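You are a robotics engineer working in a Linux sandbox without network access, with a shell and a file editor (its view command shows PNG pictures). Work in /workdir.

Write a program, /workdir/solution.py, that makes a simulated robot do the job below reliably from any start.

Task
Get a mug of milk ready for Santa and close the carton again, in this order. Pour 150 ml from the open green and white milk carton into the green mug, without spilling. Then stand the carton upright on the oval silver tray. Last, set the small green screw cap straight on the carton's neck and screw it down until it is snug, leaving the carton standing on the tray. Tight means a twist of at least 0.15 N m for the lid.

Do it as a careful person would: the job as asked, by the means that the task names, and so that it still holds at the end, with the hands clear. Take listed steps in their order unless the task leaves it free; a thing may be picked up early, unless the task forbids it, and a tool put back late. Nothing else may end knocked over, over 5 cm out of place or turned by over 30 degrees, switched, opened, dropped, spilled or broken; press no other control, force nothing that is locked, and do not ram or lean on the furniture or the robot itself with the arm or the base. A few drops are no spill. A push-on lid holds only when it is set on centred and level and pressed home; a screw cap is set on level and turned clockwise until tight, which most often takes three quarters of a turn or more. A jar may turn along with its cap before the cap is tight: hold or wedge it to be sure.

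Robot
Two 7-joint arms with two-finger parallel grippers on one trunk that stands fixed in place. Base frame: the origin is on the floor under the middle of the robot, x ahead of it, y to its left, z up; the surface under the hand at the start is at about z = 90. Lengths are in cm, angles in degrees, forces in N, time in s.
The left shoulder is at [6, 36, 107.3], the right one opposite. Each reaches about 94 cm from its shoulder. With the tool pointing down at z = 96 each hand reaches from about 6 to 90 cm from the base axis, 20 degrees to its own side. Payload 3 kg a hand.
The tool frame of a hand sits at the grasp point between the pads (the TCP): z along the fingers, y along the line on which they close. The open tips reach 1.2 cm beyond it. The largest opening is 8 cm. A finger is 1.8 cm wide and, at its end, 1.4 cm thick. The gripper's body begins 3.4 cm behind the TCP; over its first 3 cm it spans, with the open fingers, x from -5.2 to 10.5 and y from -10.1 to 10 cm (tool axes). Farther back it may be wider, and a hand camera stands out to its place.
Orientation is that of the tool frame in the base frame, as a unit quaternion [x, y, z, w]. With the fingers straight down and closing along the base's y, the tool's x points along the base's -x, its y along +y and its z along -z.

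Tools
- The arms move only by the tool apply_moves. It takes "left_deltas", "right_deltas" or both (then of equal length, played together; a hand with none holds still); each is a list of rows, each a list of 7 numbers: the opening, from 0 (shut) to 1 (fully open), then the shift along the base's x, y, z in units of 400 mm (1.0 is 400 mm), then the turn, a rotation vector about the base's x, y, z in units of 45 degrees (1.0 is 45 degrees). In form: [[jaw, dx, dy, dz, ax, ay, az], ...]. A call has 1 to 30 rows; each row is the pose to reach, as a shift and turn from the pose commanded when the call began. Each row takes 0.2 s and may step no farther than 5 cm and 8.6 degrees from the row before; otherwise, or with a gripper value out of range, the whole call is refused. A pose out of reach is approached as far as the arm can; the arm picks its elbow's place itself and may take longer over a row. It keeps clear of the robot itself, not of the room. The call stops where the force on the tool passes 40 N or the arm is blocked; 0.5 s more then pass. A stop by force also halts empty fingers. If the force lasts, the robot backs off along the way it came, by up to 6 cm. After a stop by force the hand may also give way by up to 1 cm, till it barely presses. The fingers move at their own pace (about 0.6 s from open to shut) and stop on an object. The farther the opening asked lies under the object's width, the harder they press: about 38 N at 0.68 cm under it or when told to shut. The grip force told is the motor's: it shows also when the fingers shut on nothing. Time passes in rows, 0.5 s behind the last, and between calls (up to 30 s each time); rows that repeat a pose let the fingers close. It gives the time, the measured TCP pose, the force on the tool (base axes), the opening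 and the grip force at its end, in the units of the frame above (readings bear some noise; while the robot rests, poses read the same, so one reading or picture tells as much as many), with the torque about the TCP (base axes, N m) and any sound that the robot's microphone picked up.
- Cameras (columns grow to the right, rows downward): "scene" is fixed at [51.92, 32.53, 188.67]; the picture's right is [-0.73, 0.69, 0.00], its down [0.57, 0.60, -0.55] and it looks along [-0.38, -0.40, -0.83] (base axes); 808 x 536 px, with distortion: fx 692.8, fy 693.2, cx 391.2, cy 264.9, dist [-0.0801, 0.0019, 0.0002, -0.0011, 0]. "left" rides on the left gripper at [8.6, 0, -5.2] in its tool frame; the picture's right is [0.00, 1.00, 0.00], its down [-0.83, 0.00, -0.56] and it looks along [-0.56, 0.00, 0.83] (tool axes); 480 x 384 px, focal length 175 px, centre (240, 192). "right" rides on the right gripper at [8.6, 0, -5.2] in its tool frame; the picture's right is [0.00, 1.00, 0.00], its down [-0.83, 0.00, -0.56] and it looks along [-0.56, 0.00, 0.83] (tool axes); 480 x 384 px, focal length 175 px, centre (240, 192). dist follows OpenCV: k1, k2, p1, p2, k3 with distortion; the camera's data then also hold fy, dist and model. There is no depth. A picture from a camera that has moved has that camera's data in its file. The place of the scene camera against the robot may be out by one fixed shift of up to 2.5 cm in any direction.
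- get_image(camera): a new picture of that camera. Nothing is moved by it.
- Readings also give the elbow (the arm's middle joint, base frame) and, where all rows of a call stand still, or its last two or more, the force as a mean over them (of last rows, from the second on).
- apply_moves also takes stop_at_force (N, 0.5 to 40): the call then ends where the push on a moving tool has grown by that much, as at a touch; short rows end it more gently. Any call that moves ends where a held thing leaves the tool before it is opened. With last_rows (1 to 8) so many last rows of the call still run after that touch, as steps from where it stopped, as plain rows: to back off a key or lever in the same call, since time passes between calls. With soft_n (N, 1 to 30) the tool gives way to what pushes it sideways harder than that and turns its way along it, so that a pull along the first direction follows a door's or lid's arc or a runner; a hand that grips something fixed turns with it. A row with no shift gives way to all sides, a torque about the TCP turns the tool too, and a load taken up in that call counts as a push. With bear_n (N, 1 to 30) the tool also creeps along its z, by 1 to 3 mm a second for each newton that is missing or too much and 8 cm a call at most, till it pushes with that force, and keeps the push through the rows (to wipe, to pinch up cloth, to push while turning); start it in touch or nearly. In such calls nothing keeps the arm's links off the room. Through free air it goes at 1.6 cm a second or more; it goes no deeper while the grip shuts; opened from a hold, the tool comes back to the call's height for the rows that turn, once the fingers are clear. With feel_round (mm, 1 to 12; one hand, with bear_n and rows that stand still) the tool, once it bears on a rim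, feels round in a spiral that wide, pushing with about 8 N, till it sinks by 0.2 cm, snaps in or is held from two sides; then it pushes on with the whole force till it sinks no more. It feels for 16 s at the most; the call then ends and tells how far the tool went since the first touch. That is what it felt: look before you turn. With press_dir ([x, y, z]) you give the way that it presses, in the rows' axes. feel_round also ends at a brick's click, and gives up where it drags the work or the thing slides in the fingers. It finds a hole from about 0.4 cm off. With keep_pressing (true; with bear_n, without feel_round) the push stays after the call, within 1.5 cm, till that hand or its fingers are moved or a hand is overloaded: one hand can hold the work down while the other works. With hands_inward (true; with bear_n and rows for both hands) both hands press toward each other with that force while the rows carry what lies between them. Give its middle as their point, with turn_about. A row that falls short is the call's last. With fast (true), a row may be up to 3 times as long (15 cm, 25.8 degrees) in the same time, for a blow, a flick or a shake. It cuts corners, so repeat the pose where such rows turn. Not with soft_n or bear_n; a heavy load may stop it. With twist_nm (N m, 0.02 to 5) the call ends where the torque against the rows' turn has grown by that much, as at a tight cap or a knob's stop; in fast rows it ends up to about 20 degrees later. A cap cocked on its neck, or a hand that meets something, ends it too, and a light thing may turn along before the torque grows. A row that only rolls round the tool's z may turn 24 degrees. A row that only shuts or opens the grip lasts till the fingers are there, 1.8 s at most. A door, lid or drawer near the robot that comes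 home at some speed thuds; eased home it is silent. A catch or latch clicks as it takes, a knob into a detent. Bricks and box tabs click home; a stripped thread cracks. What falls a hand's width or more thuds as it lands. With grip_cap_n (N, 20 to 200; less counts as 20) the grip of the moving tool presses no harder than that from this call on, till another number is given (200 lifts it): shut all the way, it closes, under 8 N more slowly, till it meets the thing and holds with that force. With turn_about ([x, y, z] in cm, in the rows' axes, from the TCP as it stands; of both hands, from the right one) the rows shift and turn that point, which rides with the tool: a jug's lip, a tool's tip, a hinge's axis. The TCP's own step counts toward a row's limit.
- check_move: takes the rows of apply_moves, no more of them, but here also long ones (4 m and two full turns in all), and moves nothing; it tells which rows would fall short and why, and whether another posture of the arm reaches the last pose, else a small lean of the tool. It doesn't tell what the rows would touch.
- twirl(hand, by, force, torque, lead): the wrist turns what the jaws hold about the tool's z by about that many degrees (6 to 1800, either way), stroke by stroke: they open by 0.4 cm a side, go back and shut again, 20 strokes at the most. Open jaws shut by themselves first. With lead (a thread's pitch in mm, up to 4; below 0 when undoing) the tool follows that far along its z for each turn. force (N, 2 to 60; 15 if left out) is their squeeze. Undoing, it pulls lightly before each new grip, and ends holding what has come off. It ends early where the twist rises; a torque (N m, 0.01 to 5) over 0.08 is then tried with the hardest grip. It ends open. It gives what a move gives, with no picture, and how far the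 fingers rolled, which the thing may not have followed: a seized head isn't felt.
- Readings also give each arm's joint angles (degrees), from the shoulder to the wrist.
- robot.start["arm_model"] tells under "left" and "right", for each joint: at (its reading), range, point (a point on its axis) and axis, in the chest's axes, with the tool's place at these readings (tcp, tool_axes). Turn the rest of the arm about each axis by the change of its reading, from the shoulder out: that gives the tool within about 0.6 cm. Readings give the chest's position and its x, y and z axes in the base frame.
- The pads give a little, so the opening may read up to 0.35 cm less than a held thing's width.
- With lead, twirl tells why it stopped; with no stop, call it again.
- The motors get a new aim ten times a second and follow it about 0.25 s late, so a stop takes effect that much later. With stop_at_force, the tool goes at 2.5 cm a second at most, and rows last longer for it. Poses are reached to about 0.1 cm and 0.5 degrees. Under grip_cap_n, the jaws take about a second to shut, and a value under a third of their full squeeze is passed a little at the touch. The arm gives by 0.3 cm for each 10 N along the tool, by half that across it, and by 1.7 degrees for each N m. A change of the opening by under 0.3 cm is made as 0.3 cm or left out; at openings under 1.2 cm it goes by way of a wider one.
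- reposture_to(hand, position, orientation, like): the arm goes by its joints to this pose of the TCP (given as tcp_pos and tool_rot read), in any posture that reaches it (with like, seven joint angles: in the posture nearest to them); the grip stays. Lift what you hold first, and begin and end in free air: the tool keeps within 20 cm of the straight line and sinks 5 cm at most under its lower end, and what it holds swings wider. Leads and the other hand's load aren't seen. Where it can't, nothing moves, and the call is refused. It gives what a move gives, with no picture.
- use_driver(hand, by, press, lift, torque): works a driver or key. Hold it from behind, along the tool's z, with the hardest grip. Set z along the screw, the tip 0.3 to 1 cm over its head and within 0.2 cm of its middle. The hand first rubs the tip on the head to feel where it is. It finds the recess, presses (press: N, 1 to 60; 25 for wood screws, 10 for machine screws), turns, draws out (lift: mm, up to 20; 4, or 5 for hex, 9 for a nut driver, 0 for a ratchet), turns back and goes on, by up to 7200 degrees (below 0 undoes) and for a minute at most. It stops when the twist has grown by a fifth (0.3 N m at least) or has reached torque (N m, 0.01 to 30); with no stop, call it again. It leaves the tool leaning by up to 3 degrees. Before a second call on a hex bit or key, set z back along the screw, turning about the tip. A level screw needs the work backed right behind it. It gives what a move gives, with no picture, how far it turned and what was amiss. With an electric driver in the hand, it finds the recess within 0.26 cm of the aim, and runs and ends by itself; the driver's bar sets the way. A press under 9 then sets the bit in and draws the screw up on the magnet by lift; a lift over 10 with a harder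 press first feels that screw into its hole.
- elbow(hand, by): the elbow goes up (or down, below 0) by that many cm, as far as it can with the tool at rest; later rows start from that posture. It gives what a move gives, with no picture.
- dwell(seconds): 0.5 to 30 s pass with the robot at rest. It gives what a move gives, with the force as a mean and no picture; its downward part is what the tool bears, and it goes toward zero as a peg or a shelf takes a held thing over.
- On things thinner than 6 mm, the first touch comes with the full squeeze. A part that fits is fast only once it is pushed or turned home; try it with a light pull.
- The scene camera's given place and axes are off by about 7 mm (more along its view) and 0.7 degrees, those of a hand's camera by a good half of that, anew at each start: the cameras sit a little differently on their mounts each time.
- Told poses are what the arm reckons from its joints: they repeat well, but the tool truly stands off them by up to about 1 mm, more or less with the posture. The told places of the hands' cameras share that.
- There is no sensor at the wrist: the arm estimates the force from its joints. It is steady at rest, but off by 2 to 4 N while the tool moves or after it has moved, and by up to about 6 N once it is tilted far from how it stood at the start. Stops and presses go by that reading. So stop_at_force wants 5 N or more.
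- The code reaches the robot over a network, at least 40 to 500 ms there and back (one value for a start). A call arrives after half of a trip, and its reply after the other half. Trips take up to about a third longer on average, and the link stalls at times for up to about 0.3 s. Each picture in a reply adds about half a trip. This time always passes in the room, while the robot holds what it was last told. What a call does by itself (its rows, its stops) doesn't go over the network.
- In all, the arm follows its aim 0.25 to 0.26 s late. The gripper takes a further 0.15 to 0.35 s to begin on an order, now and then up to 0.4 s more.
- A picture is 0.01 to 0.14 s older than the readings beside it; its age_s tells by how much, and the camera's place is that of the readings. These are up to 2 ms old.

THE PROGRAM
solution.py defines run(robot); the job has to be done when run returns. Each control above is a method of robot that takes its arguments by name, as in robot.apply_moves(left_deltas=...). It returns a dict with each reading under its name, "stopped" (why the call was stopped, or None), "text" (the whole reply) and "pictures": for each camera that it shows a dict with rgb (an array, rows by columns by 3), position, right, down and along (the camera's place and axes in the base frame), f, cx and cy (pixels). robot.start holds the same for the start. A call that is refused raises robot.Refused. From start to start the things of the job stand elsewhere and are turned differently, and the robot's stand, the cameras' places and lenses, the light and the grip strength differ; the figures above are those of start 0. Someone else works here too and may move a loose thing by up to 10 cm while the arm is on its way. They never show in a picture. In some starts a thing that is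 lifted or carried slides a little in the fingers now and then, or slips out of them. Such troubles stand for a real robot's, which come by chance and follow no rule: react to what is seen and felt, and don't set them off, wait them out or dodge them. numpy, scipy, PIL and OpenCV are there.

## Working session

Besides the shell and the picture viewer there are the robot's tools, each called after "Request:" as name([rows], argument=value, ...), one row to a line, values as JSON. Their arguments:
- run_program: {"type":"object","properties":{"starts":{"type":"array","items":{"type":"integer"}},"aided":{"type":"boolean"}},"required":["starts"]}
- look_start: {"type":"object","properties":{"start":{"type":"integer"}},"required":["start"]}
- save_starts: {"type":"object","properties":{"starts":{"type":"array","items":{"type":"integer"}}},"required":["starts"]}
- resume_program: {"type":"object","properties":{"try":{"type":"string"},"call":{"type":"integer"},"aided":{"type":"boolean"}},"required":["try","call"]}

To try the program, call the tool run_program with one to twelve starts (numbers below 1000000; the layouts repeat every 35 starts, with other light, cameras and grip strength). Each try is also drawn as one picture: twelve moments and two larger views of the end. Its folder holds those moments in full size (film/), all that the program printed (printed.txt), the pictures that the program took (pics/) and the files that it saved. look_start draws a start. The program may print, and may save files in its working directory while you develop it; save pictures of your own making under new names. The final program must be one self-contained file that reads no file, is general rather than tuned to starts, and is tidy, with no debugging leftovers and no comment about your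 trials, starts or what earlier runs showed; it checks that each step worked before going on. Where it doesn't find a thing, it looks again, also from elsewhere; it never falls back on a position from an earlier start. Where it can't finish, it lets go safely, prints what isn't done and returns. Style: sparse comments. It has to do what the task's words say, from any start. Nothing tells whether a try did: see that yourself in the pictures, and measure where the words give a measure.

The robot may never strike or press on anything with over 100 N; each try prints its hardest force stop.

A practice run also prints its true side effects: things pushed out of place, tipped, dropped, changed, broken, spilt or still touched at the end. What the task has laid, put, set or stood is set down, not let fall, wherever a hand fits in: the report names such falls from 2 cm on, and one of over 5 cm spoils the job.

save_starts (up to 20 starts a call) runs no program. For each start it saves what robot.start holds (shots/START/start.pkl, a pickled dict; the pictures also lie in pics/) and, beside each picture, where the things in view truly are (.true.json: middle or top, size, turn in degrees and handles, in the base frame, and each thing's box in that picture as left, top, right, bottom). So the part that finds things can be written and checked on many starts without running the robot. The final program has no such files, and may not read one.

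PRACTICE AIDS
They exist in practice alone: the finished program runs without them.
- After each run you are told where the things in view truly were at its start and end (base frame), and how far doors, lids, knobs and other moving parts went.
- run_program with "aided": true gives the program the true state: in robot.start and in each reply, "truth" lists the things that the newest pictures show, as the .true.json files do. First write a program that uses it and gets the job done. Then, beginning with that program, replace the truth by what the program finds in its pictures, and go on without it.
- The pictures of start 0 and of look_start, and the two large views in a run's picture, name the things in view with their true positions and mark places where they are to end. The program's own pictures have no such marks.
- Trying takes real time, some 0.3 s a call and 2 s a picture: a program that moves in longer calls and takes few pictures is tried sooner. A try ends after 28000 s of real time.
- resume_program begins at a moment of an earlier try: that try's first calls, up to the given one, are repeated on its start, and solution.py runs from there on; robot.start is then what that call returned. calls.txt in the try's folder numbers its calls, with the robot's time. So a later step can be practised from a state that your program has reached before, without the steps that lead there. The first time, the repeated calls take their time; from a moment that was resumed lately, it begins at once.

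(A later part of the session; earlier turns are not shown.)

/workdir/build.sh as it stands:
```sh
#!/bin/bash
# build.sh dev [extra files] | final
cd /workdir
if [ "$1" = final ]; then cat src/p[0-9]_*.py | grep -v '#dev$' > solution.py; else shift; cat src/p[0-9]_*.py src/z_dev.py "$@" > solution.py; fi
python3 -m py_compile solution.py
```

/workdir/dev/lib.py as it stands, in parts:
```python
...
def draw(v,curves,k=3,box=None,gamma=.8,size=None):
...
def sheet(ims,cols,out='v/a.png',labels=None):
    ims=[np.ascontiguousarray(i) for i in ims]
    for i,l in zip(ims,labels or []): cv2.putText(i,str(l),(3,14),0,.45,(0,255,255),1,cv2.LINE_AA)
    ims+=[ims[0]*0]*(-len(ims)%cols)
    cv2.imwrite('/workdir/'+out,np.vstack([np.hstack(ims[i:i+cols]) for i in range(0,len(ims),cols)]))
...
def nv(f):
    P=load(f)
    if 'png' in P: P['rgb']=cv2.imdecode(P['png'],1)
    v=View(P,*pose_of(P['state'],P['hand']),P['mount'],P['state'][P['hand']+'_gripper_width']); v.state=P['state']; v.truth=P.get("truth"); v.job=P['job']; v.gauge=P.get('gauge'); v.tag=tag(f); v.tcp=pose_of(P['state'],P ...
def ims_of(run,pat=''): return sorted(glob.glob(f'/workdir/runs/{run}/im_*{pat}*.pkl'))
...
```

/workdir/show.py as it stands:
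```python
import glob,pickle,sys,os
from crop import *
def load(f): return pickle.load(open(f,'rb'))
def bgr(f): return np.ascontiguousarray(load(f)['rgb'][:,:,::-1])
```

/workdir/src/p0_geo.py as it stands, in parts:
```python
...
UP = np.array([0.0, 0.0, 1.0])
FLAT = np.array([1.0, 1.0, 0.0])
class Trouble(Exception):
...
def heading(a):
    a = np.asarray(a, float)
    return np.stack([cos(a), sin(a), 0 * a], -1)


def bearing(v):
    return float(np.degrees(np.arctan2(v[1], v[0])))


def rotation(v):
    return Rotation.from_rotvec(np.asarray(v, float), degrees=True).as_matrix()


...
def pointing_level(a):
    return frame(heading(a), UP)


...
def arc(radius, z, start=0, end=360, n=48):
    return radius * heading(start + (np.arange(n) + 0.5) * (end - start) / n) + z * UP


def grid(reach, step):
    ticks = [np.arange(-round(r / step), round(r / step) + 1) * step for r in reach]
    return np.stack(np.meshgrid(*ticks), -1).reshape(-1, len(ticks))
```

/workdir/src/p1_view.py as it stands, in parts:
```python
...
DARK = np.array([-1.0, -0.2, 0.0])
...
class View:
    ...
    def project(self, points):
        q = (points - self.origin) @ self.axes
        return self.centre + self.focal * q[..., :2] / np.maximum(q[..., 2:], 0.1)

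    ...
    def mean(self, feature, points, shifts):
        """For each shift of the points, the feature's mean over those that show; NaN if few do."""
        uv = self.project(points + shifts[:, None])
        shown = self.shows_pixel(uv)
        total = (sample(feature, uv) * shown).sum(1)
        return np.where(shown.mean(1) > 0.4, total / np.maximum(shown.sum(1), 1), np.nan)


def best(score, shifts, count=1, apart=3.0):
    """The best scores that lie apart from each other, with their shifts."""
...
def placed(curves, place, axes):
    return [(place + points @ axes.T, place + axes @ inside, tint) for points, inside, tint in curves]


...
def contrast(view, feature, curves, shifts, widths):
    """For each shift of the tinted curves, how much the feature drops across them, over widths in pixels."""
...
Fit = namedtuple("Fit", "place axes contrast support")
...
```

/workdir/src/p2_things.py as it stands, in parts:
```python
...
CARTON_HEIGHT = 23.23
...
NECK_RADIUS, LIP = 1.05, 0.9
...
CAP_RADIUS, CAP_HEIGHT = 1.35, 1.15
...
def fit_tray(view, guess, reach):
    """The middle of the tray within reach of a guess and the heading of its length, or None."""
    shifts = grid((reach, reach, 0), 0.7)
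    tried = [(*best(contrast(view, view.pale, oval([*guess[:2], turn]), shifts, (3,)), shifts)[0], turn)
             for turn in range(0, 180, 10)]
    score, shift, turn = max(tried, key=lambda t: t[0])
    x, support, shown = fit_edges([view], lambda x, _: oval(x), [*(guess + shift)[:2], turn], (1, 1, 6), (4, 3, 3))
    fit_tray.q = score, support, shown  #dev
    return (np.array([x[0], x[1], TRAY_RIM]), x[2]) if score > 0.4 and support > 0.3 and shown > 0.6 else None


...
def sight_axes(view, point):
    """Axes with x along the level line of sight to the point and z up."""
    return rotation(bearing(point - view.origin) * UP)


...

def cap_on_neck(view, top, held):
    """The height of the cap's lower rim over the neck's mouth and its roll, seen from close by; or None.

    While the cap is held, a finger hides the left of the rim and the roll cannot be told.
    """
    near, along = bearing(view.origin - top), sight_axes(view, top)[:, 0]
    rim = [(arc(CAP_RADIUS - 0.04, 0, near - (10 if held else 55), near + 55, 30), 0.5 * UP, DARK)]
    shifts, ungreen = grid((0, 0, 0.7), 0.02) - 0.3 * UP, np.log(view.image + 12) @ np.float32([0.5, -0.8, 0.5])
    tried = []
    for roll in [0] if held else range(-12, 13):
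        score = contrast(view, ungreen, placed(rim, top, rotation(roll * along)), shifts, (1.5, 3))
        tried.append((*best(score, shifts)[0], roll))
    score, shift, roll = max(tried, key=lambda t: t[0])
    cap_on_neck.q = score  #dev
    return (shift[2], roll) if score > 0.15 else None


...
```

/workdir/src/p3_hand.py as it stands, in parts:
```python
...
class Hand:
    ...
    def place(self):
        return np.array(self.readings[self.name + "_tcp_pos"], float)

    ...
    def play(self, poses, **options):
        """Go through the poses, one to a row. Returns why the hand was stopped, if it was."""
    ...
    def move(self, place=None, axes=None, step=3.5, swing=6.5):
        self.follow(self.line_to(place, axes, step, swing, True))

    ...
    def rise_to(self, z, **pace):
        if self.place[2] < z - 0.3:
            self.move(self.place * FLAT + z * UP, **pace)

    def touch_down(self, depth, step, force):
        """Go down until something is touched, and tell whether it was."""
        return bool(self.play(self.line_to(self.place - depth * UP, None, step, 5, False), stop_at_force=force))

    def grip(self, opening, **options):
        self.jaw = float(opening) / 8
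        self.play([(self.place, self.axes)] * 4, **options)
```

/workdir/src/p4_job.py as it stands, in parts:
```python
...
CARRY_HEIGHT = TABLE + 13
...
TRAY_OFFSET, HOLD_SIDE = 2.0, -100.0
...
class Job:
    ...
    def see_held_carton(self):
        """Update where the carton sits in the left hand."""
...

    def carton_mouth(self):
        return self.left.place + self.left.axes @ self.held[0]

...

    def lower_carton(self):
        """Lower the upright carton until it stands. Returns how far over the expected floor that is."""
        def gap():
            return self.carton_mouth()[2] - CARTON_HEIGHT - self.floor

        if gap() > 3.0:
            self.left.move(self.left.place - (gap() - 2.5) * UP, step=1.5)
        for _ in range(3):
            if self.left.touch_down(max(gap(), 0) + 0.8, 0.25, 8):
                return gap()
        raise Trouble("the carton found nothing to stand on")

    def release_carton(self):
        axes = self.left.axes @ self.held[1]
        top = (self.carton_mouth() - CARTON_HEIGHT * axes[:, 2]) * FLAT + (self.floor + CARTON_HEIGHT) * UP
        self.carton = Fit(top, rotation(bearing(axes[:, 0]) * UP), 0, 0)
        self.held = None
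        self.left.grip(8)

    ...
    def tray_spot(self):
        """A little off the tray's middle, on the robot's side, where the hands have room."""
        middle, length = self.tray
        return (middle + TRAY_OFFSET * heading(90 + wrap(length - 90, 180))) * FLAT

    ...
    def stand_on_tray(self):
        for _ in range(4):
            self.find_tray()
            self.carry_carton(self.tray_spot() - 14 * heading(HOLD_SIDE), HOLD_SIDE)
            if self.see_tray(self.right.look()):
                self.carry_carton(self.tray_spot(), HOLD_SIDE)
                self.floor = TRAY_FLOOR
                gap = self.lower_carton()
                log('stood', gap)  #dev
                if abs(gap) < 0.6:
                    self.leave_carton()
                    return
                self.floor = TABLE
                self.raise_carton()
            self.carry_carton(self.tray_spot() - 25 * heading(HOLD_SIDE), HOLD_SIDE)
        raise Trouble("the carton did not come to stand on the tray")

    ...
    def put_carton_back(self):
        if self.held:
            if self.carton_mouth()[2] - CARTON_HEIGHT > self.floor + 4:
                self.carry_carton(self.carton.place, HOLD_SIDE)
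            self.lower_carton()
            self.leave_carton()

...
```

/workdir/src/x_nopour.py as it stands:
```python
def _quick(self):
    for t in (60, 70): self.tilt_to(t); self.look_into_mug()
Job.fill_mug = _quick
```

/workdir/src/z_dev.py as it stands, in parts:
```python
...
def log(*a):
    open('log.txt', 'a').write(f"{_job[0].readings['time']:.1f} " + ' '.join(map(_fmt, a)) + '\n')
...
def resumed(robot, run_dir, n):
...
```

View /workdir/v/a.png

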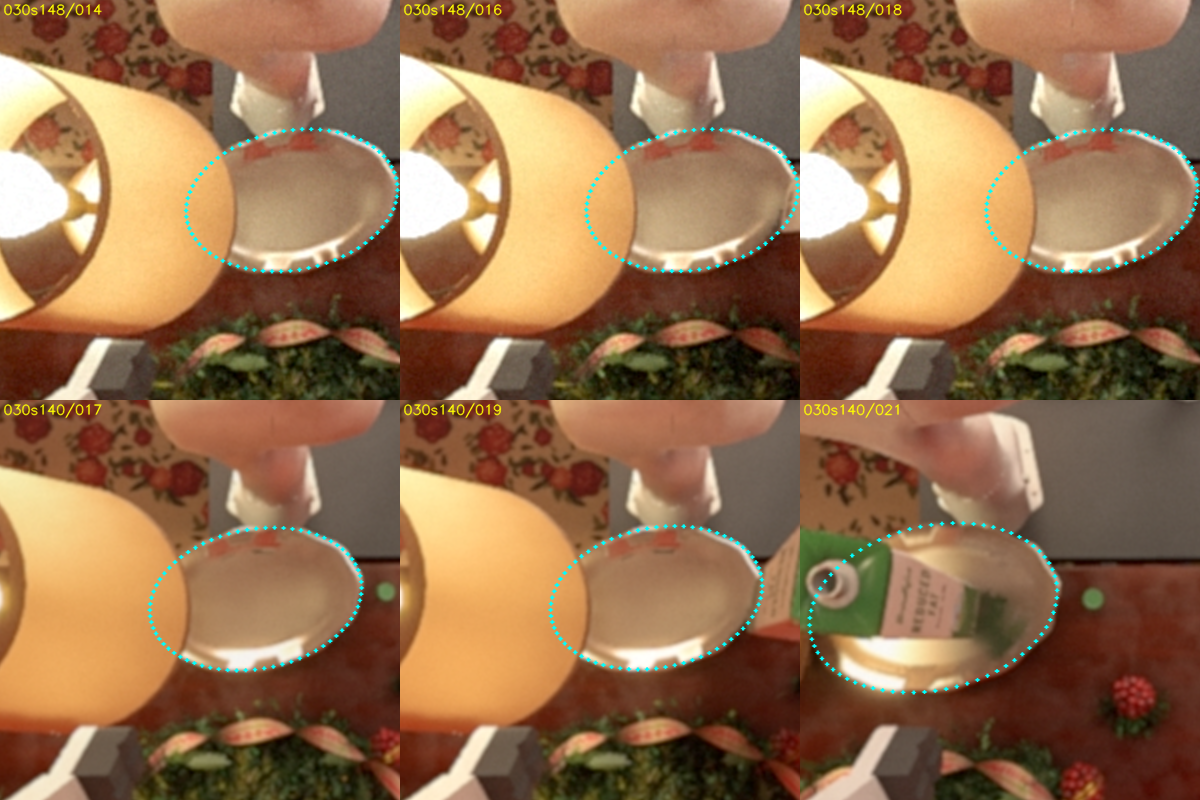

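```bash
cd /workdir; python3 - <<'E'
p='src/p2_things.py'; s=open(p).read()
s=s.replace("if score > 0.4 and support > 0.3 and shown > 0.6","if score > 0.28 and support > 0.3 and shown > 0.6")
open(p,'w').write(s)
p='src/p4_job.py'; s=open(p).read()
old=s[s.index('    def carton_mouth'):s.index('    def lower_carton')]
new='''    def carton_foot(self, place, axes):
        mouth, attitude = self.held
        return place + axes @ (mouth - CARTON_HEIGHT * attitude[:, 2])

    def carton_gap(self):
        return self.carton_foot(self.left.place, self.left.axes)[2] - self.floor

    def raise_carton(self):
        self.left.rise_to(self.left.place[2] + CARRY_HEIGHT - self.floor - self.carton_gap(), step=2)

    def carry_carton(self, spot, side):
        axes = pointing_level(side)
        self.left.move(spot * FLAT + CARRY_HEIGHT * UP - self.carton_foot(0, axes), axes, step=2.5, swing=4)
        self.see_held_carton()

'''
s=s.replace(old,new)
old=s[s.index('        def gap():'):s.index('        raise Trouble("the carton found nothing')]
new='''        if self.carton_gap() > 3.0:
            self.left.move(self.left.place - (self.carton_gap() - 2.5) * UP, step=1.5)
        for _ in range(3):
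            if self.left.touch_down(max(self.carton_gap(), 0) + 0.8, 0.25, 8):
                return self.carton_gap()
'''
s=s.replace(old,new)
s=s.replace('''        axes = self.left.axes @ self.held[1]
        top = (self.carton_mouth() - CARTON_HEIGHT * axes[:, 2]) * FLAT + (self.floor + CARTON_HEIGHT) * UP
        self.carton = Fit(top, rotation(bearing(axes[:, 0]) * UP), 0, 0)
''','''        top = self.carton_foot(self.left.place, self.left.axes) * FLAT + (self.floor + CARTON_HEIGHT) * UP
        self.carton = Fit(top, rotation(bearing((self.left.axes @ self.held[1])[:, 0]) * UP), 0, 0)
''')
s=s.replace("if self.carton_mouth()[2] - CARTON_HEIGHT > self.floor + 4:","if self.carton_gap() > 4:")
s=s.replace("self.tray_spot() - 14 * heading(HOLD_SIDE)","self.tray_spot() - 18 * heading(HOLD_SIDE)")
s=s.replace("self.tray_spot() - 25 * heading(HOLD_SIDE)","self.tray_spot() - 28 * heading(HOLD_SIDE)")
open(p,'w').write(s)
E
grep -n carton_mouth src/p4_job.py; ./build.sh dev src/x_nopour.py; cat > dev/res.py <<'E'
import sys,glob,re
for d in sorted(glob.glob(f'/workdir/runs/{sys.argv[1]}_start*'),key=lambda d:int(d.split('start')[1])):
    L=open(d+'/log.txt').read().split('\n'); out=[]
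    for l in L:
        w=l.split()
        if len(w)<2: continue
        if w[1]=='side': out.append(f'side{float(w[2]):.0f}/{w[3]}')
        elif w[1]=='SLID': out.append('slid'+re.sub(r'\s+',',',l[l.index('['):l.index(']')+1]))
        elif w[1]=='HELD': out.append('HELDUNSEEN')
        elif w[1]=='UNSEEN': out.append(' '.join(w[1:]))
        elif w[1]=='TROUBLE': out.append('!'+l[l.index('TROUBLE')+8:l.index(')')+1].replace('is not where it was','..'))
        elif w[1]=='tray': out.append('tray'+w[-3].strip('(')+('N' if w[2]=='None' else ''))
        elif w[1]=='stood': out.append('gap'+w[2])
        elif w[1]=='line': out.append('L')
        elif w[1]=='height': out.append('h'+w[2].strip('(')+'/'+w[3].strip(')'))
        elif w[1]=='twirl': out.append('tw'+('OK' if 'asked for' in l else l[l.index('twirl')+5:][:50])+re.search(r' (\d+)\.00 ',l)[1])
        elif w[1]=='rest': out.append('ml'+w[3])
        elif w[1] in('blocked','right'): out.append(' '.join(w[1:]))
        elif w[1]=='STOP' and 'as much' not in l: out.append(l[l.index('STOP'):][:70])
    print(d.split('start')[1],' '.join(out))
E
python3 dev/res.py 030
```

```text
140 side-106/0 !take_up_watch Lost('the mug ..') slid[7.18,0.,1.15] side-103/-3 slid[6.73,0.01,1.34] tray0.42 gap0.10 tray0.63 L L h-0.44/0 twOK252 h-0.76/1
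147 side-92/0 !take_up_watch Lost('the mug ..') side-99/0 tray0.57 gap-0.03 tray0.71 L L h-0.44/0 twOK253 h-0.74/0
148 slid[5.44,0.01,0.51] side-106/-6 tray0.36N tray0.37N tray0.38N slid[7.5,0.02,0.61] tray0.37N !stand_on_tray Trouble('the carton did not come to stand on the tray')
```

Request:
run_program(starts=[183,151,155,159,160,163,164,167,168,169,170,171], aided=true)

```text
start 183: the program ran to its end; ended at 240 s after 137 calls; force stops 0; side effects: none; picture: runs/031_start183/film.png
truly, at the start (base frame, cm): milk carton middle [30.0, -3.0, 101.6], turned -90.0 degrees; mug middle [30.0, 11.8, 94.7], turned 55.0 degrees; silver tray middle [27.4, -33.8, 91.7], turned -80.0 degrees; fir garland middle [58.2, -40.2, 103.3], turned -90.0 degrees; table lamp middle [29.9, -54.8, 107.5], turned -90.0 degrees
truly, at the end (base frame, cm): milk carton middle [26.8, -31.6, 103.6], turned -100.0 degrees; mug middle [30.0, 11.8, 94.7], turned 55.0 degrees; silver tray middle [27.4, -33.8, 91.7], turned -80.0 degrees; lid middle [26.8, -31.6, 115.0], turned 152.0 degrees; berry sprig middle [40.9, -8.5, 92.7], turned -80.0 degrees; table lamp middle [29.9, -54.8, 107.5], turned -90.0 degrees; left sideboard drawer middle [42.2, 6.4, 76.1], slid to 0.0 (shut 0.0, open 34.0)
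truly, parts that move: left sideboard drawer slides from 0 (shut) to 340 (open) mm: 0 at the start, 0 to 0 on the way, 0 at the end; wide sideboard drawer slides from 0 (shut) to 340 (open) mm: 0 at the start, 0 to 0 on the way, 0 at the end
The mug holds about 0 ml.
Done.

start 151: the program ran to its end; ended at 223 s after 116 calls; force stops 0; side effects: none; picture: runs/031_start151/film.png
truly, at the start (base frame, cm): milk carton middle [27.3, -6.7, 101.6], turned -104.0 degrees; mug middle [32.7, 18.7, 94.7], turned 151.0 degrees; silver tray middle [27.4, -38.8, 91.7], turned -80.0 degrees; table lamp middle [29.9, -59.8, 107.5], turned -90.0 degrees; berry sprig middle [40.9, -13.5, 92.7], turned -80.0 degrees
truly, at the end (base frame, cm): milk carton middle [26.9, -36.6, 103.6], turned -99.0 degrees; mug middle [38.2, 11.2, 94.7], turned 156.0 degrees; silver tray middle [27.4, -38.8, 91.7], turned -80.0 degrees; lid middle [26.9, -36.6, 115.0], turned -100.0 degrees; berry sprig middle [40.9, -13.5, 92.7], turned -80.0 degrees; table lamp middle [29.9, -59.8, 107.5], turned -90.0 degrees; left sideboard drawer middle [42.2, 1.4, 76.1], slid to 0.0 (shut 0.0, open 34.0)
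truly, parts that move: left sideboard drawer slides from 0 (shut) to 340 (open) mm: 0 at the start, 0 to 0 on the way, 0 at the end; wide sideboard drawer slides from 0 (shut) to 340 (open) mm: 0 at the start, 0 to 0 on the way, 0 at the end
The mug holds about 0 ml.
Done.

start 155: the program ran to its end; ended at 208 s after 99 calls; force stops 0; side effects: none; picture: runs/031_start155/film.png
truly, at the start (base frame, cm): milk carton middle [28.2, -8.2, 101.6], turned -121.0 degrees; mug middle [33.0, 5.0, 94.7], turned -135.0 degrees; silver tray middle [27.4, -38.8, 91.7], turned -80.0 degrees; berry sprig middle [40.9, -13.5, 92.7], turned -80.0 degrees; table lamp middle [29.9, -59.8, 107.5], turned -90.0 degrees; fir garland middle [58.2, -45.2, 103.3], turned -90.0 degrees
truly, at the end (base frame, cm): milk carton middle [26.7, -36.5, 103.6], turned -100.0 degrees; mug middle [33.0, 5.0, 94.7], turned -135.0 degrees; silver tray middle [27.4, -38.8, 91.7], turned -80.0 degrees; lid middle [26.7, -36.5, 115.1], turned -99.0 degrees; berry sprig middle [40.9, -13.5, 92.7], turned -80.0 degrees; table lamp middle [29.9, -59.8, 107.5], turned -90.0 degrees; left sideboard drawer middle [42.2, 1.4, 76.1], slid to 0.0 (shut 0.0, open 34.0)
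truly, parts that move: left sideboard drawer slides from 0 (shut) to 340 (open) mm: 0 at the start, 0 to 0 on the way, 0 at the end; wide sideboard drawer slides from 0 (shut) to 340 (open) mm: 0 at the start, 0 to 0 on the way, 0 at the end
The mug holds about 0 ml.
Done.

start 159: the program ran to its end; ended at 231 s after 131 calls; force stops 0; side effects: none; picture: runs/031_start159/film.png
truly, at the start (base frame, cm): milk carton middle [29.7, -13.1, 101.6], turned -120.0 degrees; mug middle [37.4, 7.2, 94.7], turned -54.0 degrees; silver tray middle [32.4, -43.8, 91.7], turned -80.0 degrees; table lamp middle [34.9, -64.8, 107.5], turned -90.0 degrees
truly, at the end (base frame, cm): milk carton middle [31.9, -41.2, 103.6], turned -100.0 degrees; mug middle [37.4, 7.2, 94.7], turned -54.0 degrees; silver tray middle [32.4, -43.8, 91.7], turned -80.0 degrees; lid middle [31.9, -41.2, 115.0], turned -100.0 degrees; berry sprig middle [45.9, -18.5, 92.7], turned -80.0 degrees; table lamp middle [34.9, -64.8, 107.5], turned -90.0 degrees; left sideboard drawer middle [47.2, -3.6, 76.1], slid to 0.0 (shut 0.0, open 34.0)
truly, parts that move: left sideboard drawer slides from 0 (shut) to 340 (open) mm: 0 at the start, 0 to 0 on the way, 0 at the end; wide sideboard drawer slides from 0 (shut) to 340 (open) mm: 0 at the start, 0 to 0 on the way, 0 at the end
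The mug holds about 0 ml.
Done.

start 160: the program ran to its end; ended at 214 s after 99 calls; force stops 0; side effects: none; picture: runs/031_start160/film.png
truly, at the start (base frame, cm): milk carton middle [29.2, -15.0, 101.6], turned 155.0 degrees; mug middle [26.9, 13.8, 94.7], turned -176.0 degrees; silver tray middle [27.4, -43.8, 91.7], turned -80.0 degrees; table lamp middle [29.9, -64.8, 107.5], turned -90.0 degrees; berry sprig middle [40.9, -18.5, 92.7], turned -80.0 degrees; fir garland middle [58.2, -50.2, 103.3], turned -90.0 degrees
truly, at the end (base frame, cm): milk carton middle [26.9, -41.4, 103.6], turned 171.0 degrees; silver tray middle [27.4, -43.8, 91.7], turned -80.0 degrees; lid middle [26.9, -41.4, 115.0], turned -100.0 degrees; berry sprig middle [40.9, -18.5, 92.7], turned -80.0 degrees; table lamp middle [29.9, -64.8, 107.5], turned -90.0 degrees; left sideboard drawer middle [42.2, -3.6, 76.1], slid to 0.0 (shut 0.0, open 34.0)
truly, parts that move: left sideboard drawer slides from 0 (shut) to 340 (open) mm: 0 at the start, 0 to 0 on the way, 0 at the end
The mug holds about 0 ml.
Done.

start 163: the program ran to its end; ended at 231 s after 122 calls; force stops 0; side effects: none; picture: runs/031_start163/film.png
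truly, at the start (base frame, cm): milk carton middle [25.9, -9.6, 101.6], turned 136.0 degrees; mug middle [33.4, 18.4, 94.7], turned -173.0 degrees; silver tray middle [27.4, -38.8, 91.7], turned -80.0 degrees; table lamp middle [29.9, -59.8, 107.5], turned -90.0 degrees; berry sprig middle [40.9, -13.5, 92.7], turned -80.0 degrees; fir garland middle [58.2, -45.2, 103.3], turned -90.0 degrees
truly, at the end (base frame, cm): milk carton middle [26.9, -36.0, 103.6], turned 170.0 degrees; mug middle [33.4, 18.4, 94.7], turned -173.0 degrees; silver tray middle [27.4, -38.8, 91.7], turned -80.0 degrees; lid middle [26.9, -36.0, 115.1], turned -151.0 degrees; berry sprig middle [40.9, -13.5, 92.7], turned -80.0 degrees; table lamp middle [29.9, -59.8, 107.5], turned -90.0 degrees; left sideboard drawer middle [42.2, 1.4, 76.1], slid to 0.0 (shut 0.0, open 34.0)
truly, parts that move: left sideboard drawer slides from 0 (shut) to 340 (open) mm: 0 at the start, 0 to 0 on the way, 0 at the end; wide sideboard drawer slides from 0 (shut) to 340 (open) mm: 0 at the start, 0 to 0 on the way, 0 at the end
The mug holds about 0 ml.
Done.

start 164: the program ran to its end; ended at 200 s after 99 calls; force stops 0; side effects: none; picture: runs/031_start164/film.png
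truly, at the start (base frame, cm): milk carton middle [35.0, 4.9, 101.6], turned -102.0 degrees; mug middle [30.6, 23.1, 94.7], turned 172.0 degrees; silver tray middle [27.4, -38.8, 91.7], turned -80.0 degrees; fir garland middle [58.2, -45.2, 103.3], turned -90.0 degrees
truly, at the end (base frame, cm): milk carton middle [26.9, -36.6, 103.6], turned -100.0 degrees; mug middle [30.6, 23.1, 94.7], turned 172.0 degrees; silver tray middle [27.4, -38.8, 91.7], turned -80.0 degrees; lid middle [26.9, -36.6, 115.0], turned -100.0 degrees; berry sprig middle [40.9, -13.5, 92.7], turned -80.0 degrees; table lamp middle [29.9, -59.8, 107.5], turned -90.0 degrees; left sideboard drawer middle [42.2, 1.4, 76.1], slid to 0.0 (shut 0.0, open 34.0)
truly, parts that move: left sideboard drawer slides from 0 (shut) to 340 (open) mm: 0 at the start, 0 to 0 on the way, 0 at the end; wide sideboard drawer slides from 0 (shut) to 340 (open) mm: 0 at the start, 0 to 0 on the way, 0 at the end
The mug holds about 0 ml.
Done.

start 167: the program ran to its end; ended at 208 s after 107 calls; force stops 0; side effects: none; picture: runs/031_start167/film.png
truly, at the start (base frame, cm): milk carton middle [32.2, -3.8, 101.6], turned -169.0 degrees; mug middle [26.3, 17.2, 94.7], turned 84.0 degrees; silver tray middle [27.4, -43.8, 91.7], turned -80.0 degrees; berry sprig middle [40.9, -18.5, 92.7], turned -80.0 degrees; fir garland middle [58.2, -50.2, 103.3], turned -90.0 degrees; lid middle [26.0, -23.0, 90.5], turned -90.0 degrees; table lamp middle [29.9, -64.8, 107.5], turned -90.0 degrees
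truly, at the end (base frame, cm): milk carton middle [26.7, -40.9, 103.6], turned 170.0 degrees; mug middle [26.3, 17.2, 94.7], turned 84.0 degrees; silver tray middle [27.4, -43.8, 91.7], turned -80.0 degrees; lid middle [26.7, -40.9, 115.0], turned -100.0 degrees; berry sprig middle [40.9, -18.5, 92.7], turned -80.0 degrees; table lamp middle [29.9, -64.8, 107.5], turned -90.0 degrees; left sideboard drawer middle [42.2, -3.6, 76.1], slid to 0.0 (shut 0.0, open 34.0)
truly, parts that move: left sideboard drawer slides from 0 (shut) to 340 (open) mm: 0 at the start, 0 to 0 on the way, 0 at the end; wide sideboard drawer slides from 0 (shut) to 340 (open) mm: 0 at the start, 0 to 0 on the way, 0 at the end
The mug holds about 0 ml.
Done.

start 168: the program ran to its end; ended at 228 s after 126 calls; force stops 0; side effects: none; picture: runs/031_start168/film.png
truly, at the start (base frame, cm): milk carton middle [27.7, -4.4, 101.6], turned 125.0 degrees; mug middle [32.1, 18.7, 94.7], turned 138.0 degrees; silver tray middle [27.4, -33.8, 91.7], turned -80.0 degrees; fir garland middle [58.2, -40.2, 103.3], turned -90.0 degrees; berry sprig middle [40.9, -8.5, 92.7], turned -80.0 degrees; table lamp middle [29.9, -54.8, 107.5], turned -90.0 degrees
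truly, at the end (base frame, cm): milk carton middle [26.8, -31.2, 103.6], turned 170.0 degrees; mug middle [32.0, 11.5, 94.7], turned 139.0 degrees; silver tray middle [27.4, -33.8, 91.7], turned -80.0 degrees; lid middle [26.8, -31.2, 115.0], turned -100.0 degrees; berry sprig middle [40.9, -8.5, 92.7], turned -80.0 degrees; table lamp middle [29.9, -54.8, 107.5], turned -90.0 degrees; left sideboard drawer middle [42.2, 6.4, 76.1], slid to 0.0 (shut 0.0, open 34.0)
truly, parts that move: left sideboard drawer slides from 0 (shut) to 340 (open) mm: 0 at the start, 0 to 0 on the way, 0 at the end; wide sideboard drawer slides from 0 (shut) to 340 (open) mm: 0 at the start, 0 to 0 on the way, 0 at the end
The mug holds about 0 ml.
Done.

start 169: the program ran to its end; ended at 183 s after 103 calls; force stops 0; side effects: none; picture: runs/031_start169/film.png
truly, at the start (base frame, cm): milk carton middle [33.4, -7.9, 101.6], turned -23.0 degrees; mug middle [35.8, 5.1, 94.7], turned 178.0 degrees; silver tray middle [32.4, -43.8, 91.7], turned -80.0 degrees; table lamp middle [34.9, -64.8, 107.5], turned -90.0 degrees; fir garland middle [63.2, -50.2, 103.3], turned -90.0 degrees
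truly, at the end (base frame, cm): milk carton middle [31.9, -40.8, 103.6], turned -9.0 degrees; mug middle [35.8, 5.1, 94.7], turned 178.0 degrees; silver tray middle [32.4, -43.8, 91.7], turned -80.0 degrees; lid middle [31.9, -40.8, 115.0], turned -100.0 degrees; berry sprig middle [45.9, -18.5, 92.7], turned -80.0 degrees; table lamp middle [34.9, -64.8, 107.5], turned -90.0 degrees; left sideboard drawer middle [47.2, -3.6, 76.1], slid to 0.0 (shut 0.0, open 34.0)
truly, parts that move: left sideboard drawer slides from 0 (shut) to 340 (open) mm: 0 at the start, 0 to 0 on the way, 0 at the end
The mug holds about 0 ml.
Done.

start 170: the program ran to its end; ended at 194 s after 98 calls; force stops 0; side effects: none; picture: runs/031_start170/film.png
truly, at the start (base frame, cm): milk carton middle [31.6, -14.9, 101.6], turned -47.0 degrees; mug middle [33.2, 3.2, 94.7], turned -7.0 degrees; silver tray middle [32.4, -43.8, 91.7], turned -80.0 degrees; table lamp middle [34.9, -64.8, 107.5], turned -90.0 degrees; lid middle [31.0, -23.0, 90.5], turned -90.0 degrees
truly, at the end (base frame, cm): milk carton middle [32.0, -41.0, 103.6], turned -9.0 degrees; mug middle [33.2, 3.2, 94.7], turned -7.0 degrees; silver tray middle [32.4, -43.8, 91.7], turned -80.0 degrees; lid middle [32.0, -41.0, 115.0], turned -100.0 degrees; berry sprig middle [45.9, -18.5, 92.7], turned -80.0 degrees; table lamp middle [34.9, -64.8, 107.5], turned -90.0 degrees; left sideboard drawer middle [47.2, -3.6, 76.1], slid to 0.0 (shut 0.0, open 34.0)
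truly, parts that move: left sideboard drawer slides from 0 (shut) to 340 (open) mm: 0 at the start, 0 to 0 on the way, 0 at the end; wide sideboard drawer slides from 0 (shut) to 340 (open) mm: 0 at the start, 0 to 0 on the way, 0 at the end
The mug holds about 0 ml.
Done.

start 171: the program ran to its end; ended at 204 s after 113 calls; force stops 0; side effects: none; picture: runs/031_start171/film.png
truly, at the start (base frame, cm): milk carton middle [30.2, -6.4, 101.6], turned 0.0 degrees; mug middle [33.7, 8.7, 94.7], turned -74.0 degrees; silver tray middle [27.4, -38.8, 91.7], turned -80.0 degrees; fir garland middle [58.2, -45.2, 103.3], turned -90.0 degrees; table lamp middle [29.9, -59.8, 107.5], turned -90.0 degrees; berry sprig middle [40.9, -13.5, 92.7], turned -80.0 degrees
truly, at the end (base frame, cm): milk carton middle [27.1, -36.2, 103.6], turned -10.0 degrees; mug middle [33.7, 8.7, 94.7], turned -74.0 degrees; silver tray middle [27.4, -38.8, 91.7], turned -80.0 degrees; lid middle [27.1, -36.2, 115.0], turned -100.0 degrees; berry sprig middle [40.9, -13.5, 92.7], turned -80.0 degrees; table lamp middle [29.9, -59.8, 107.5], turned -90.0 degrees; left sideboard drawer middle [42.2, 1.4, 76.1], slid to 0.0 (shut 0.0, open 34.0)
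truly, parts that move: left sideboard drawer slides from 0 (shut) to 340 (open) mm: 0 at the start, 0 to 0 on the way, 0 at the end; wide sideboard drawer slides from 0 (shut) to 340 (open) mm: 0 at the start, 0 to 0 on the way, 0 at the end
The mug holds about 0 ml.
Done.
```

```bash
cd /workdir; python3 dev/res.py 031; grep -h -B2 -A2 'left the tool' runs/031*/log.txt | cut -c1-230
```

```text
151 slid[,7.66,-0.01,1.05] side-108/0 !take_up_watch Lost('the mug ..') side-101/0 tray0.55 gap0.10 tray0.56 L L h-0.48/0 twOK242 h-0.78/0
155 side-96/0 tray0.54 gap0.00 tray0.57 L L h-0.52/0 twOK272 h-0.82/1
159 side-99/0 slid[7.62,0.04,1.13] tray0.69 gap0.14 tray0.71 L h-0.18/0 L L h-0.20/0 L L h-0.18/0 L L h-0.20/0 L L h-0.40/0 twOK253 h-0.70/0
160 slid[7.03,0.02,0.7,] side-104/0 slid[6.73,0.02,0.72] tray0.62 gap-0.15 tray0.67 L L h-0.42/0 twOK254 h-0.70/1
163 slid[4.73,0.06,0.86] slid[5.38,0.09,0.79] slid[7.76,0.15,0.84] side-109/0 slid[7.07,0.04,1.27] tray0.57 gap0.10 tray0.58 L L L L h-0.48/0 tw None 300.00 [0.02 0.11 0.73] (0.70 -1.10 -2.30) (300 h-0.78/0 twOK12 h-0.80/0
164 side-113/0 tray0.57 gap-0.07 tray0.57 L L h-0.42/0 twOK243 h-0.72/0
167 slid[4.87,0.05,0.8,] slid[7.71,0.13,0.76] side-105/0 slid[6.93,0.05,1.31] tray0.60 gap0.12 tray0.67 L L L h-0.42/0 twOK254 h-0.70/0
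168 side-108/0 !take_up_watch Lost('the mug ..') side-100/0 tray0.54 gap-0.07 tray0.46 L L h-0.44/0 twOK257 h-0.76/0
169 side-95/0 slid[7.01,0.04,0.77] tray0.69 gap-0.07 tray0.75 L L L L h-0.46/0 twOK253 h-0.78/1
170 side-93/0 tray0.68 gap-0.12 tray0.79 L L h-0.42/0 twOK253 h-0.72/0
171 side-100/0 tray0.57 gap-0.11 tray0.60 L L L L h-0.08/0 L L h-0.44/0 twOK252 h-0.74/1
183 side-106/-6 tray0.51 gap-0.10 tray0.51 STOP stopped in row 10 (right hand): the held thing left the tool; the !move_cap Dropped('what the right hand held slipped out') tray0.48 STOP stopped in row 14 (right hand): the held thing left the tool; the !move_cap Dropped('what the right hand held slipped out') tray0.49 L L L h-0.44/0 twOK257 h-0.74/1
85.3 cap [ 25.89 -12.92  90.  ] (0.20 -0.90 1.60 4.20 1.50 -0.90)
105.4 done pick_cap 20 0
108.4 STOP stopped in row 10 (right hand): the held thing left the tool; the commanded pose is now the measured one
110.9 TROUBLE move_cap Dropped('what the right hand held slipped out') (1184 680 683 666) [ 41.98   2.99 119.93] [ 26.12 -12.98 127.75] 7.94 1.16
115.6 tray [ 0.09 -0.03  0.  ] (0.48 0.58 1.00)
115.6 cap [ 26.2  -13.26  90.  ] (-0.20 -1.10 1.40 3.80 1.20 -1.20)
137.0 done pick_cap 24 0
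139.9 STOP stopped in row 14 (right hand): the held thing left the tool; the commanded pose is now the measured one
143.1 TROUBLE move_cap Dropped('what the right hand held slipped out') (1184 680 683 666) [ 41.99   3.   119.93] [ 26.46 -13.21 127.73] 7.94 2.19
143.1 TRUTH lid (26.40 -13.30 90.50) 162.00 0
```

```bash
cd /workdir; grep -A40 'done steady' runs/031_start159/log.txt | cut -c1-100; grep -A14 'done steady' runs/031_start171/log.txt | cut -c1-100;  cat > dev/t.py <<'E'
exec(open('/workdir/dev/lib.py').read())
ims=[];L=[]
a=ims_of('031_start159','cap_is_under'); b=ims_of('031_start171','cap_is_under')
l=[f for f in ims_of('031_start159','line_up') if nv(f).hand=='left']
for f in [l[0],a[0],l[2],a[1],a[4],a[5]]+b[:2]:
    v=nv(f); top=v.job['carton'][0]
    uv=v.project(top)
    ims.append(draw(v,[top+arc(NECK_RADIUS,0,n=12)],box=(*uv,58),size=350)); L.append(f'{v.tag}')
    print(v.tag,np.array(v.state['right_tcp_pos'])-top,v.state['right_contact_force'],v.state['right_gripper_width'],v.state['right_gripper_force'],v.state['left_contact_force'])
sheet(ims,4,labels=L)
E
python3 dev/t.py
```

```text
135.5 done steady_carton 24 0
137.6 neck (0.85 -0.14 -0.00 0.12)
139.6 line -0.03 0.01 0.41 0.38 (0.73 0.83)
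139.6 STOP stopped in row 13 (right hand): the force on the tool changed by as much as was asked; th
143.4 height (-0.18 0) 0.32
145.1 line -0.03 0.02 0.86 0.37 (0.80 0.86)
147.1 line -0.02 0.03 0.26 0.20 (0.74 0.86)
147.1 STOP stopped in row 11 (right hand): the force on the tool changed by as much as was asked; th
150.4 height (-0.20 0) 0.33
152.1 neck (0.83 -0.02 -0.01 -0.01)
154.1 line -0.02 -0.00 0.81 0.09 (0.80 0.86)
156.1 line -0.03 0.02 0.29 1.31 (0.74 0.72)
156.1 STOP stopped in row 12 (right hand): the force on the tool changed by as much as was asked; th
159.6 height (-0.18 0) 0.33
161.4 line 0.01 -0.02 0.84 0.16 (0.81 0.86)
163.3 line -0.01 -0.01 0.33 0.14 (0.72 0.75)
163.3 STOP stopped in row 12 (right hand): the force on the tool changed by as much as was asked; th
166.8 height (-0.20 0) 0.32
168.5 neck (0.85 0.02 0.01 0.00)
170.5 line 0.06 -0.05 0.91 0.26 (0.81 0.86)
172.4 line 0.01 0.05 0.27 0.41 (0.75 0.86)
172.4 STOP stopped in row 12 (right hand): the force on the tool changed by as much as was asked; th
176.2 height (-0.40 0) 0.32
176.2 done seat_cap 50 0
217.7 twirl the twist at the wrist rose to the torque asked for 253.00 [-0.06 -0.05  0.62] (1.00 -0.
221.1 height (-0.70 0) 0.45
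223.2 done tighten_cap 51 0
133.9 done steady_carton 24 0
135.9 neck (0.77 -0.06 -0.01 -0.02)
137.8 line -0.07 -0.11 0.35 -0.17 (0.82 0.92)
139.0 line 0.07 0.01 0.16 4.30 (0.52 0.50)
140.3 line -0.06 0.00 0.33 -4.24 (0.76 0.89)
141.6 line -0.04 -0.02 0.37 -0.22 (0.81 0.92)
141.6 STOP stopped in row 7 (right hand): the force on the tool changed by as much as was asked; the
144.0 height (-0.08 0) 0.47
145.9 line -0.03 -0.00 0.95 0.08 (0.85 0.89)
147.8 line 0.06 0.02 0.09 0.23 (0.57 0.69)
147.8 STOP stopped in row 12 (right hand): the force on the tool changed by as much as was asked; th
151.3 height (-0.44 0) 0.41
151.3 done seat_cap 39 0
191.2 twirl the twist at the wrist rose to the torque asked for 252.00 [0.05 0.07 0.56] (0.60 -2.30 
194.5 height (-0.74 1) 0.51
031s159/026 [ 0.179 -0.029  2.44 ] [1.2, -0.3, 2.3] 2.62 18.5 [-0.7, 0.3, -2.6]
031s159/028 [ 0.229 -0.049  1.63 ] [1.1, -0.4, 1.4] 2.62 18.1 [-0.7, -0.2, -2.6]
031s159/031 [ 0.179 -0.009  2.32 ] [2.8, -1.0, 1.5] 2.62 17.3 [-1.1, 1.1, -2.2]
031s159/033 [ 0.229 -0.049  1.65 ] [1.8, 0.1, 1.2] 2.62 17.8 [-0.3, -0.7, -3.0]
031s159/050 [ 0.208 -0.044  1.716] [1.3, -1.1, 2.3] 2.62 17.6 [-0.4, 0.2, -4.5]
031s159/051 [-0.092 -0.054  3.916] [0.4, -0.9, -1.5] 4.51 0.1 [-0.8, 0.1, -3.9]
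031s171/034 [0.354 0.054 2.094] [-2.1, -0.6, 0.9] 2.61 16.8 [-3.0, 2.6, 0.9]
031s171/039 [0.414 0.024 1.784] [-0.1, -1.7, 1.7] 2.61 17.1 [-1.4, 1.3, 1.1]
```

View /workdir/v/a.png

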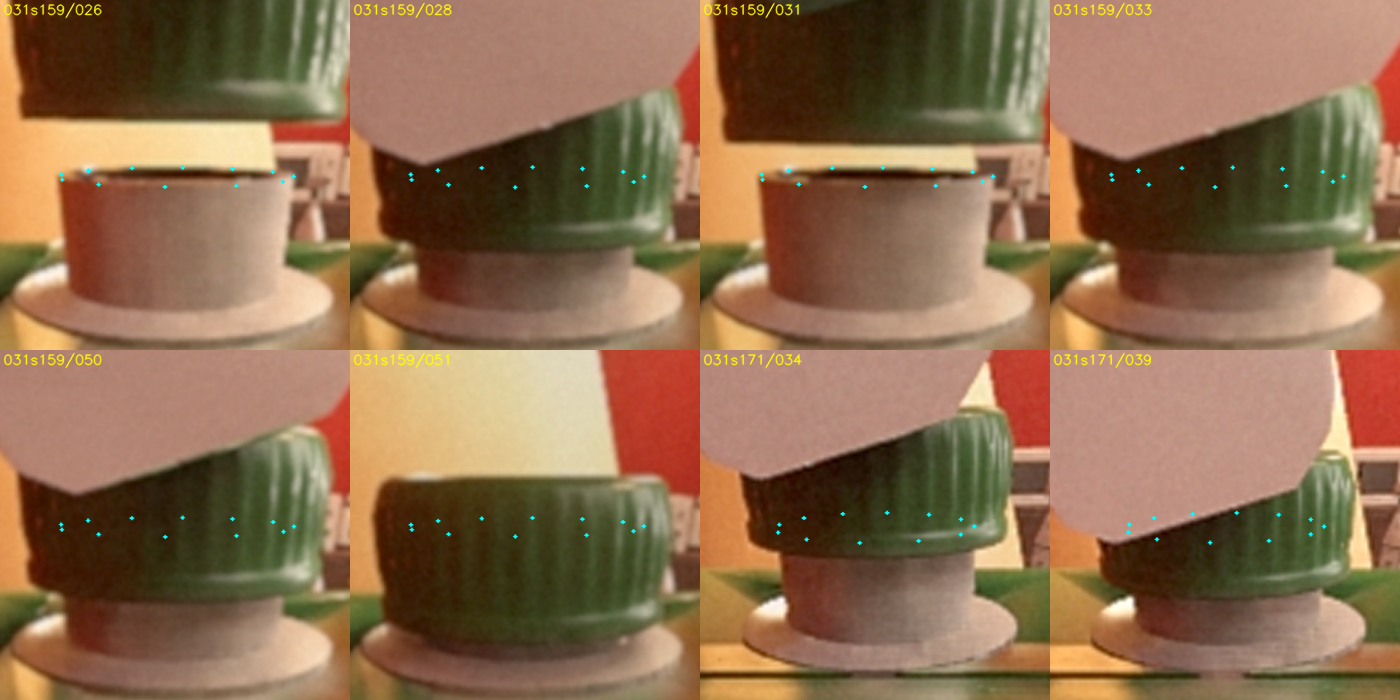

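```bash
cd /workdir; cat > dev/t.py <<'E'
exec(open('/workdir/dev/lib.py').read())
def con(view, top, widths, a,b,R,w):
    near, along = bearing(view.origin - top), sight_axes(view, top)[:, 0]
    rim = [(arc(CAP_RADIUS - 0.04, 0, near +a, near + b, 30), 0.5 * UP, DARK)]
    shifts, ungreen = grid((0, 0, 0.7), 0.02) - 0.3 * UP, np.log(view.image + 12) @ np.float32(w)
    sc=contrast(view, ungreen, placed(rim, top, np.eye(3)), shifts, widths)
    k=sc.argmax(); far=sc[np.abs(shifts[:,2]-shifts[k,2])>.17].max()
    return shifts[k,2],sc[k],far/sc[k]
V=[((1.5,3),-10,55,0,[.5,-.8,.5]),((2,4,6,8),-10,55,0,[.5,-.8,.5]),((1.5,3,5),-10,55,0,[1,-1,0]),((1.5,3),-10,55,0,[1,-1,0]),((1.5,3),-10,45,0,[1.2,-1.5,.4]),((1.5,3,5),-10,45,0,[1,-1.2,.3])]
R=[]
for f in sorted(glob.glob('runs/0*/im_*cap_is_under*.pkl')):
    v=nv(f); top=v.job['carton'][0]
    if v.job['held_cap'] is None: continue
    r=np.array([con(v,top,*w) for w in V]); R.append(r)
    if np.ptp(r[:,0])>.07: print(v.tag,r[:,0],r[:,1])
R=np.array(R); print(len(R)); print(R[:,:,1].min(0),R[:,:,2].max(0),R[:,:,2].mean(0))
E
python3 dev/t.py
```

```text
025s17/039 [-0.42 -0.52 -0.4  -0.4  -0.4  -0.42] [0.334 0.446 0.348 0.347 0.65  0.578]
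025s17/044 [-0.42 -0.52 -0.4  -0.4  -0.4  -0.42] [0.318 0.434 0.318 0.317 0.617 0.55 ]
025s17/050 [-0.44 -0.52 -0.42 -0.42 -0.42 -0.44] [0.358 0.438 0.352 0.34  0.619 0.556]
025s17/067 [-0.4  -0.52 -0.38 -0.38 -0.38 -0.4 ] [0.296 0.434 0.322 0.325 0.596 0.538]
030s147/034 [-0.44 -0.54 -0.44 -0.42 -0.44 -0.44] [0.31  0.419 0.32  0.298 0.59  0.506]
031s159/028 [-0.18 -0.5  -0.38 -0.38 -0.38 -0.4 ] [0.323 0.363 0.343 0.327 0.57  0.52 ]
031s159/033 [-0.2  -0.5  -0.38 -0.38 -0.4  -0.4 ] [0.325 0.38  0.35  0.331 0.591 0.546]
031s159/039 [-0.18 -0.5  -0.38 -0.38 -0.38 -0.4 ] [0.325 0.38  0.357 0.341 0.582 0.538]
031s159/044 [-0.2  -0.52 -0.38 -0.38 -0.4  -0.4 ] [0.319 0.382 0.358 0.344 0.574 0.532]
031s159/050 [-0.4  -0.5  -0.38 -0.38 -0.38 -0.4 ] [0.317 0.386 0.368 0.355 0.593 0.548]
031s169/034 [-0.46 -0.52 -0.44 -0.44 -0.44 -0.46] [0.482 0.502 0.439 0.443 0.707 0.617]
031s170/030 [-0.42 -0.52 -0.4  -0.4  -0.42 -0.42] [0.288 0.349 0.269 0.255 0.513 0.484]
031s183/040 [-0.44 -0.52 -0.44 -0.42 -0.44 -0.44] [0.338 0.495 0.386 0.357 0.64  0.598]
44
[0.288 0.325 0.269 0.255 0.513 0.482] [0.97  0.899 0.332 0.35  0.505 0.442] [0.593 0.575 0.17  0.199 0.304 0.23 ]
```

```bash
cd /workdir; cat > dev/t.py <<'E'
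exec(open('/workdir/dev/lib.py').read())
def con(view, top, widths, w):
    near, along = bearing(view.origin - top), sight_axes(view, top)[:, 0]
    rim = [(arc(CAP_RADIUS - 0.04, 0, near - 55, near + 55, 30), 0.5 * UP, DARK)]
    shifts, ungreen = grid((0, 0, 0.7), 0.02) - 0.3 * UP, np.log(view.image + 12) @ np.float32(w)
    tried = [(*best(contrast(view, ungreen, placed(rim, top, rotation(roll * along)), shifts, widths), shifts)[0], roll)
             for roll in range(-12, 13)]
    score, shift, roll = max(tried, key=lambda t: t[0])
    return shift[2],roll,score
V=[((1.5,3),[.5,-.8,.5]),((1.5,3,5),[1,-1,0]),((1.5,3),[1.2,-1.5,.4]),((1.5,3,5),[1,-1.2,.3]),((1.5,3),[1,-1.2,.3])]
R=[]
for f in sorted(glob.glob('runs/0*/im_*cap_is_under*.pkl')):
    v=nv(f); top=v.job['carton'][0]
    if v.job['held_cap'] is not None: continue
    R.append([con(v,top,*w) for w in V])
R=np.array(R); print(len(R)); print('min',R.min(0).T,'max',R.max(0).T,'std',R.std(0).T,sep='\n')
E
python3 dev/t.py
```

```text
35
min
[[-0.92  -0.94  -0.92  -0.94  -0.92 ]
 [ 0.    -5.    -1.    -2.    -1.   ]
 [ 0.393  0.282  0.428  0.415  0.359]]
max
[[-0.7    0.34  -0.68  -0.68  -0.68 ]
 [ 2.     5.     4.     4.     4.   ]
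 [ 0.547  0.497  0.686  0.642  0.602]]
std
[[0.058 0.192 0.061 0.06  0.061]
 [0.55  2.336 1.251 1.199 1.204]
 [0.031 0.057 0.065 0.058 0.059]]
```

```bash
cd /workdir; python3 - <<'E'
p='src/p2_things.py'; s=open(p).read()
old=s[s.index('def cap_on_neck'):s.index('    score, shift, roll = max(tried')]
new='''def cap_on_neck(view, top, held):
    """The height of the cap's lower rim over the neck's mouth and its roll, seen from close by; or None.

    While the cap is held, a finger hides the left of the rim and the roll cannot be told.
    """
    left, rolls, hue = (10, [0], (1, -1, 0)) if held else (55, range(-12, 13), (0.5, -0.8, 0.5))
    near, along = bearing(view.origin - top), sight_axes(view, top)[:, 0]
    rim = [(arc(CAP_RADIUS - 0.04, 0, near - left, near + 55, 30), 0.5 * UP, DARK)]
    shifts, ungreen = grid((0, 0, 0.7), 0.02) - 0.3 * UP, np.log(view.image + 12) @ np.float32(hue)
    tried = []
    for roll in rolls:
        score = contrast(view, ungreen, placed(rim, top, rotation(roll * along)), shifts, (1.5, 3))
        tried.append((*best(score, shifts)[0], roll))
'''
open(p,'w').write(s.replace(old,new))
E
ls runs/031_start155 | grep -n hover; grep -E 'pick_cap|cap ' runs/031_start155/log.txt; sed -n 48,66p runs/031_start155/calls.txt
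cat > src/x1.py <<'E'
def run(robot):
    j = resumed(robot, '031_start155', 20); R = j.right
    p = R.place + np.array([0, 5, 0]); 
    for op in (5, 2.7):
        R.move(p); R.grip(op); R.move(p * FLAT + 92.2 * UP)
        f0 = np.array(j.readings['right_contact_force'])
        for z in (91.6, 91.5, 91.4, 91.3, 91.2, 91.1, 91.0):
            R.play([(p * FLAT + z * UP, R.axes)] * 3)
            print(op, z, R.place, np.array(j.readings['right_contact_force']) - f0)
    R.move(p)
E
./build.sh dev src/x1.py
```

```text
21:im_018_pick_cap.hover_over_cap.pkl
22:im_019_pick_cap.hover_over_cap.pkl
23:im_020_pick_cap.hover_over_cap.pkl
96.9 cap [ 25.81 -17.98  90.  ] (0.40 -0.80 1.70 4.40 1.70 -0.80)
120.7 done pick_cap 20 0
152.0 done seat_cap 30 0
200.3 done tighten_cap 31 0
48 87.5 s apply_moves
49 89.2 s apply_moves
50 91.4 s apply_moves
51 94.7 s apply_moves
52 96.9 s apply_moves
53 97.1 s get_image
54 101.5 s apply_moves
55 101.7 s get_image
56 102.1 s check_move
57 104.5 s apply_moves
58 104.8 s get_image
59 107.0 s apply_moves
60 111.1 s apply_moves
61 112.1 s apply_moves
62 112.4 s get_image
63 113.4 s apply_moves
64 115.5 s apply_moves
65 118.7 s apply_moves
66 120.7 s apply_moves
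```

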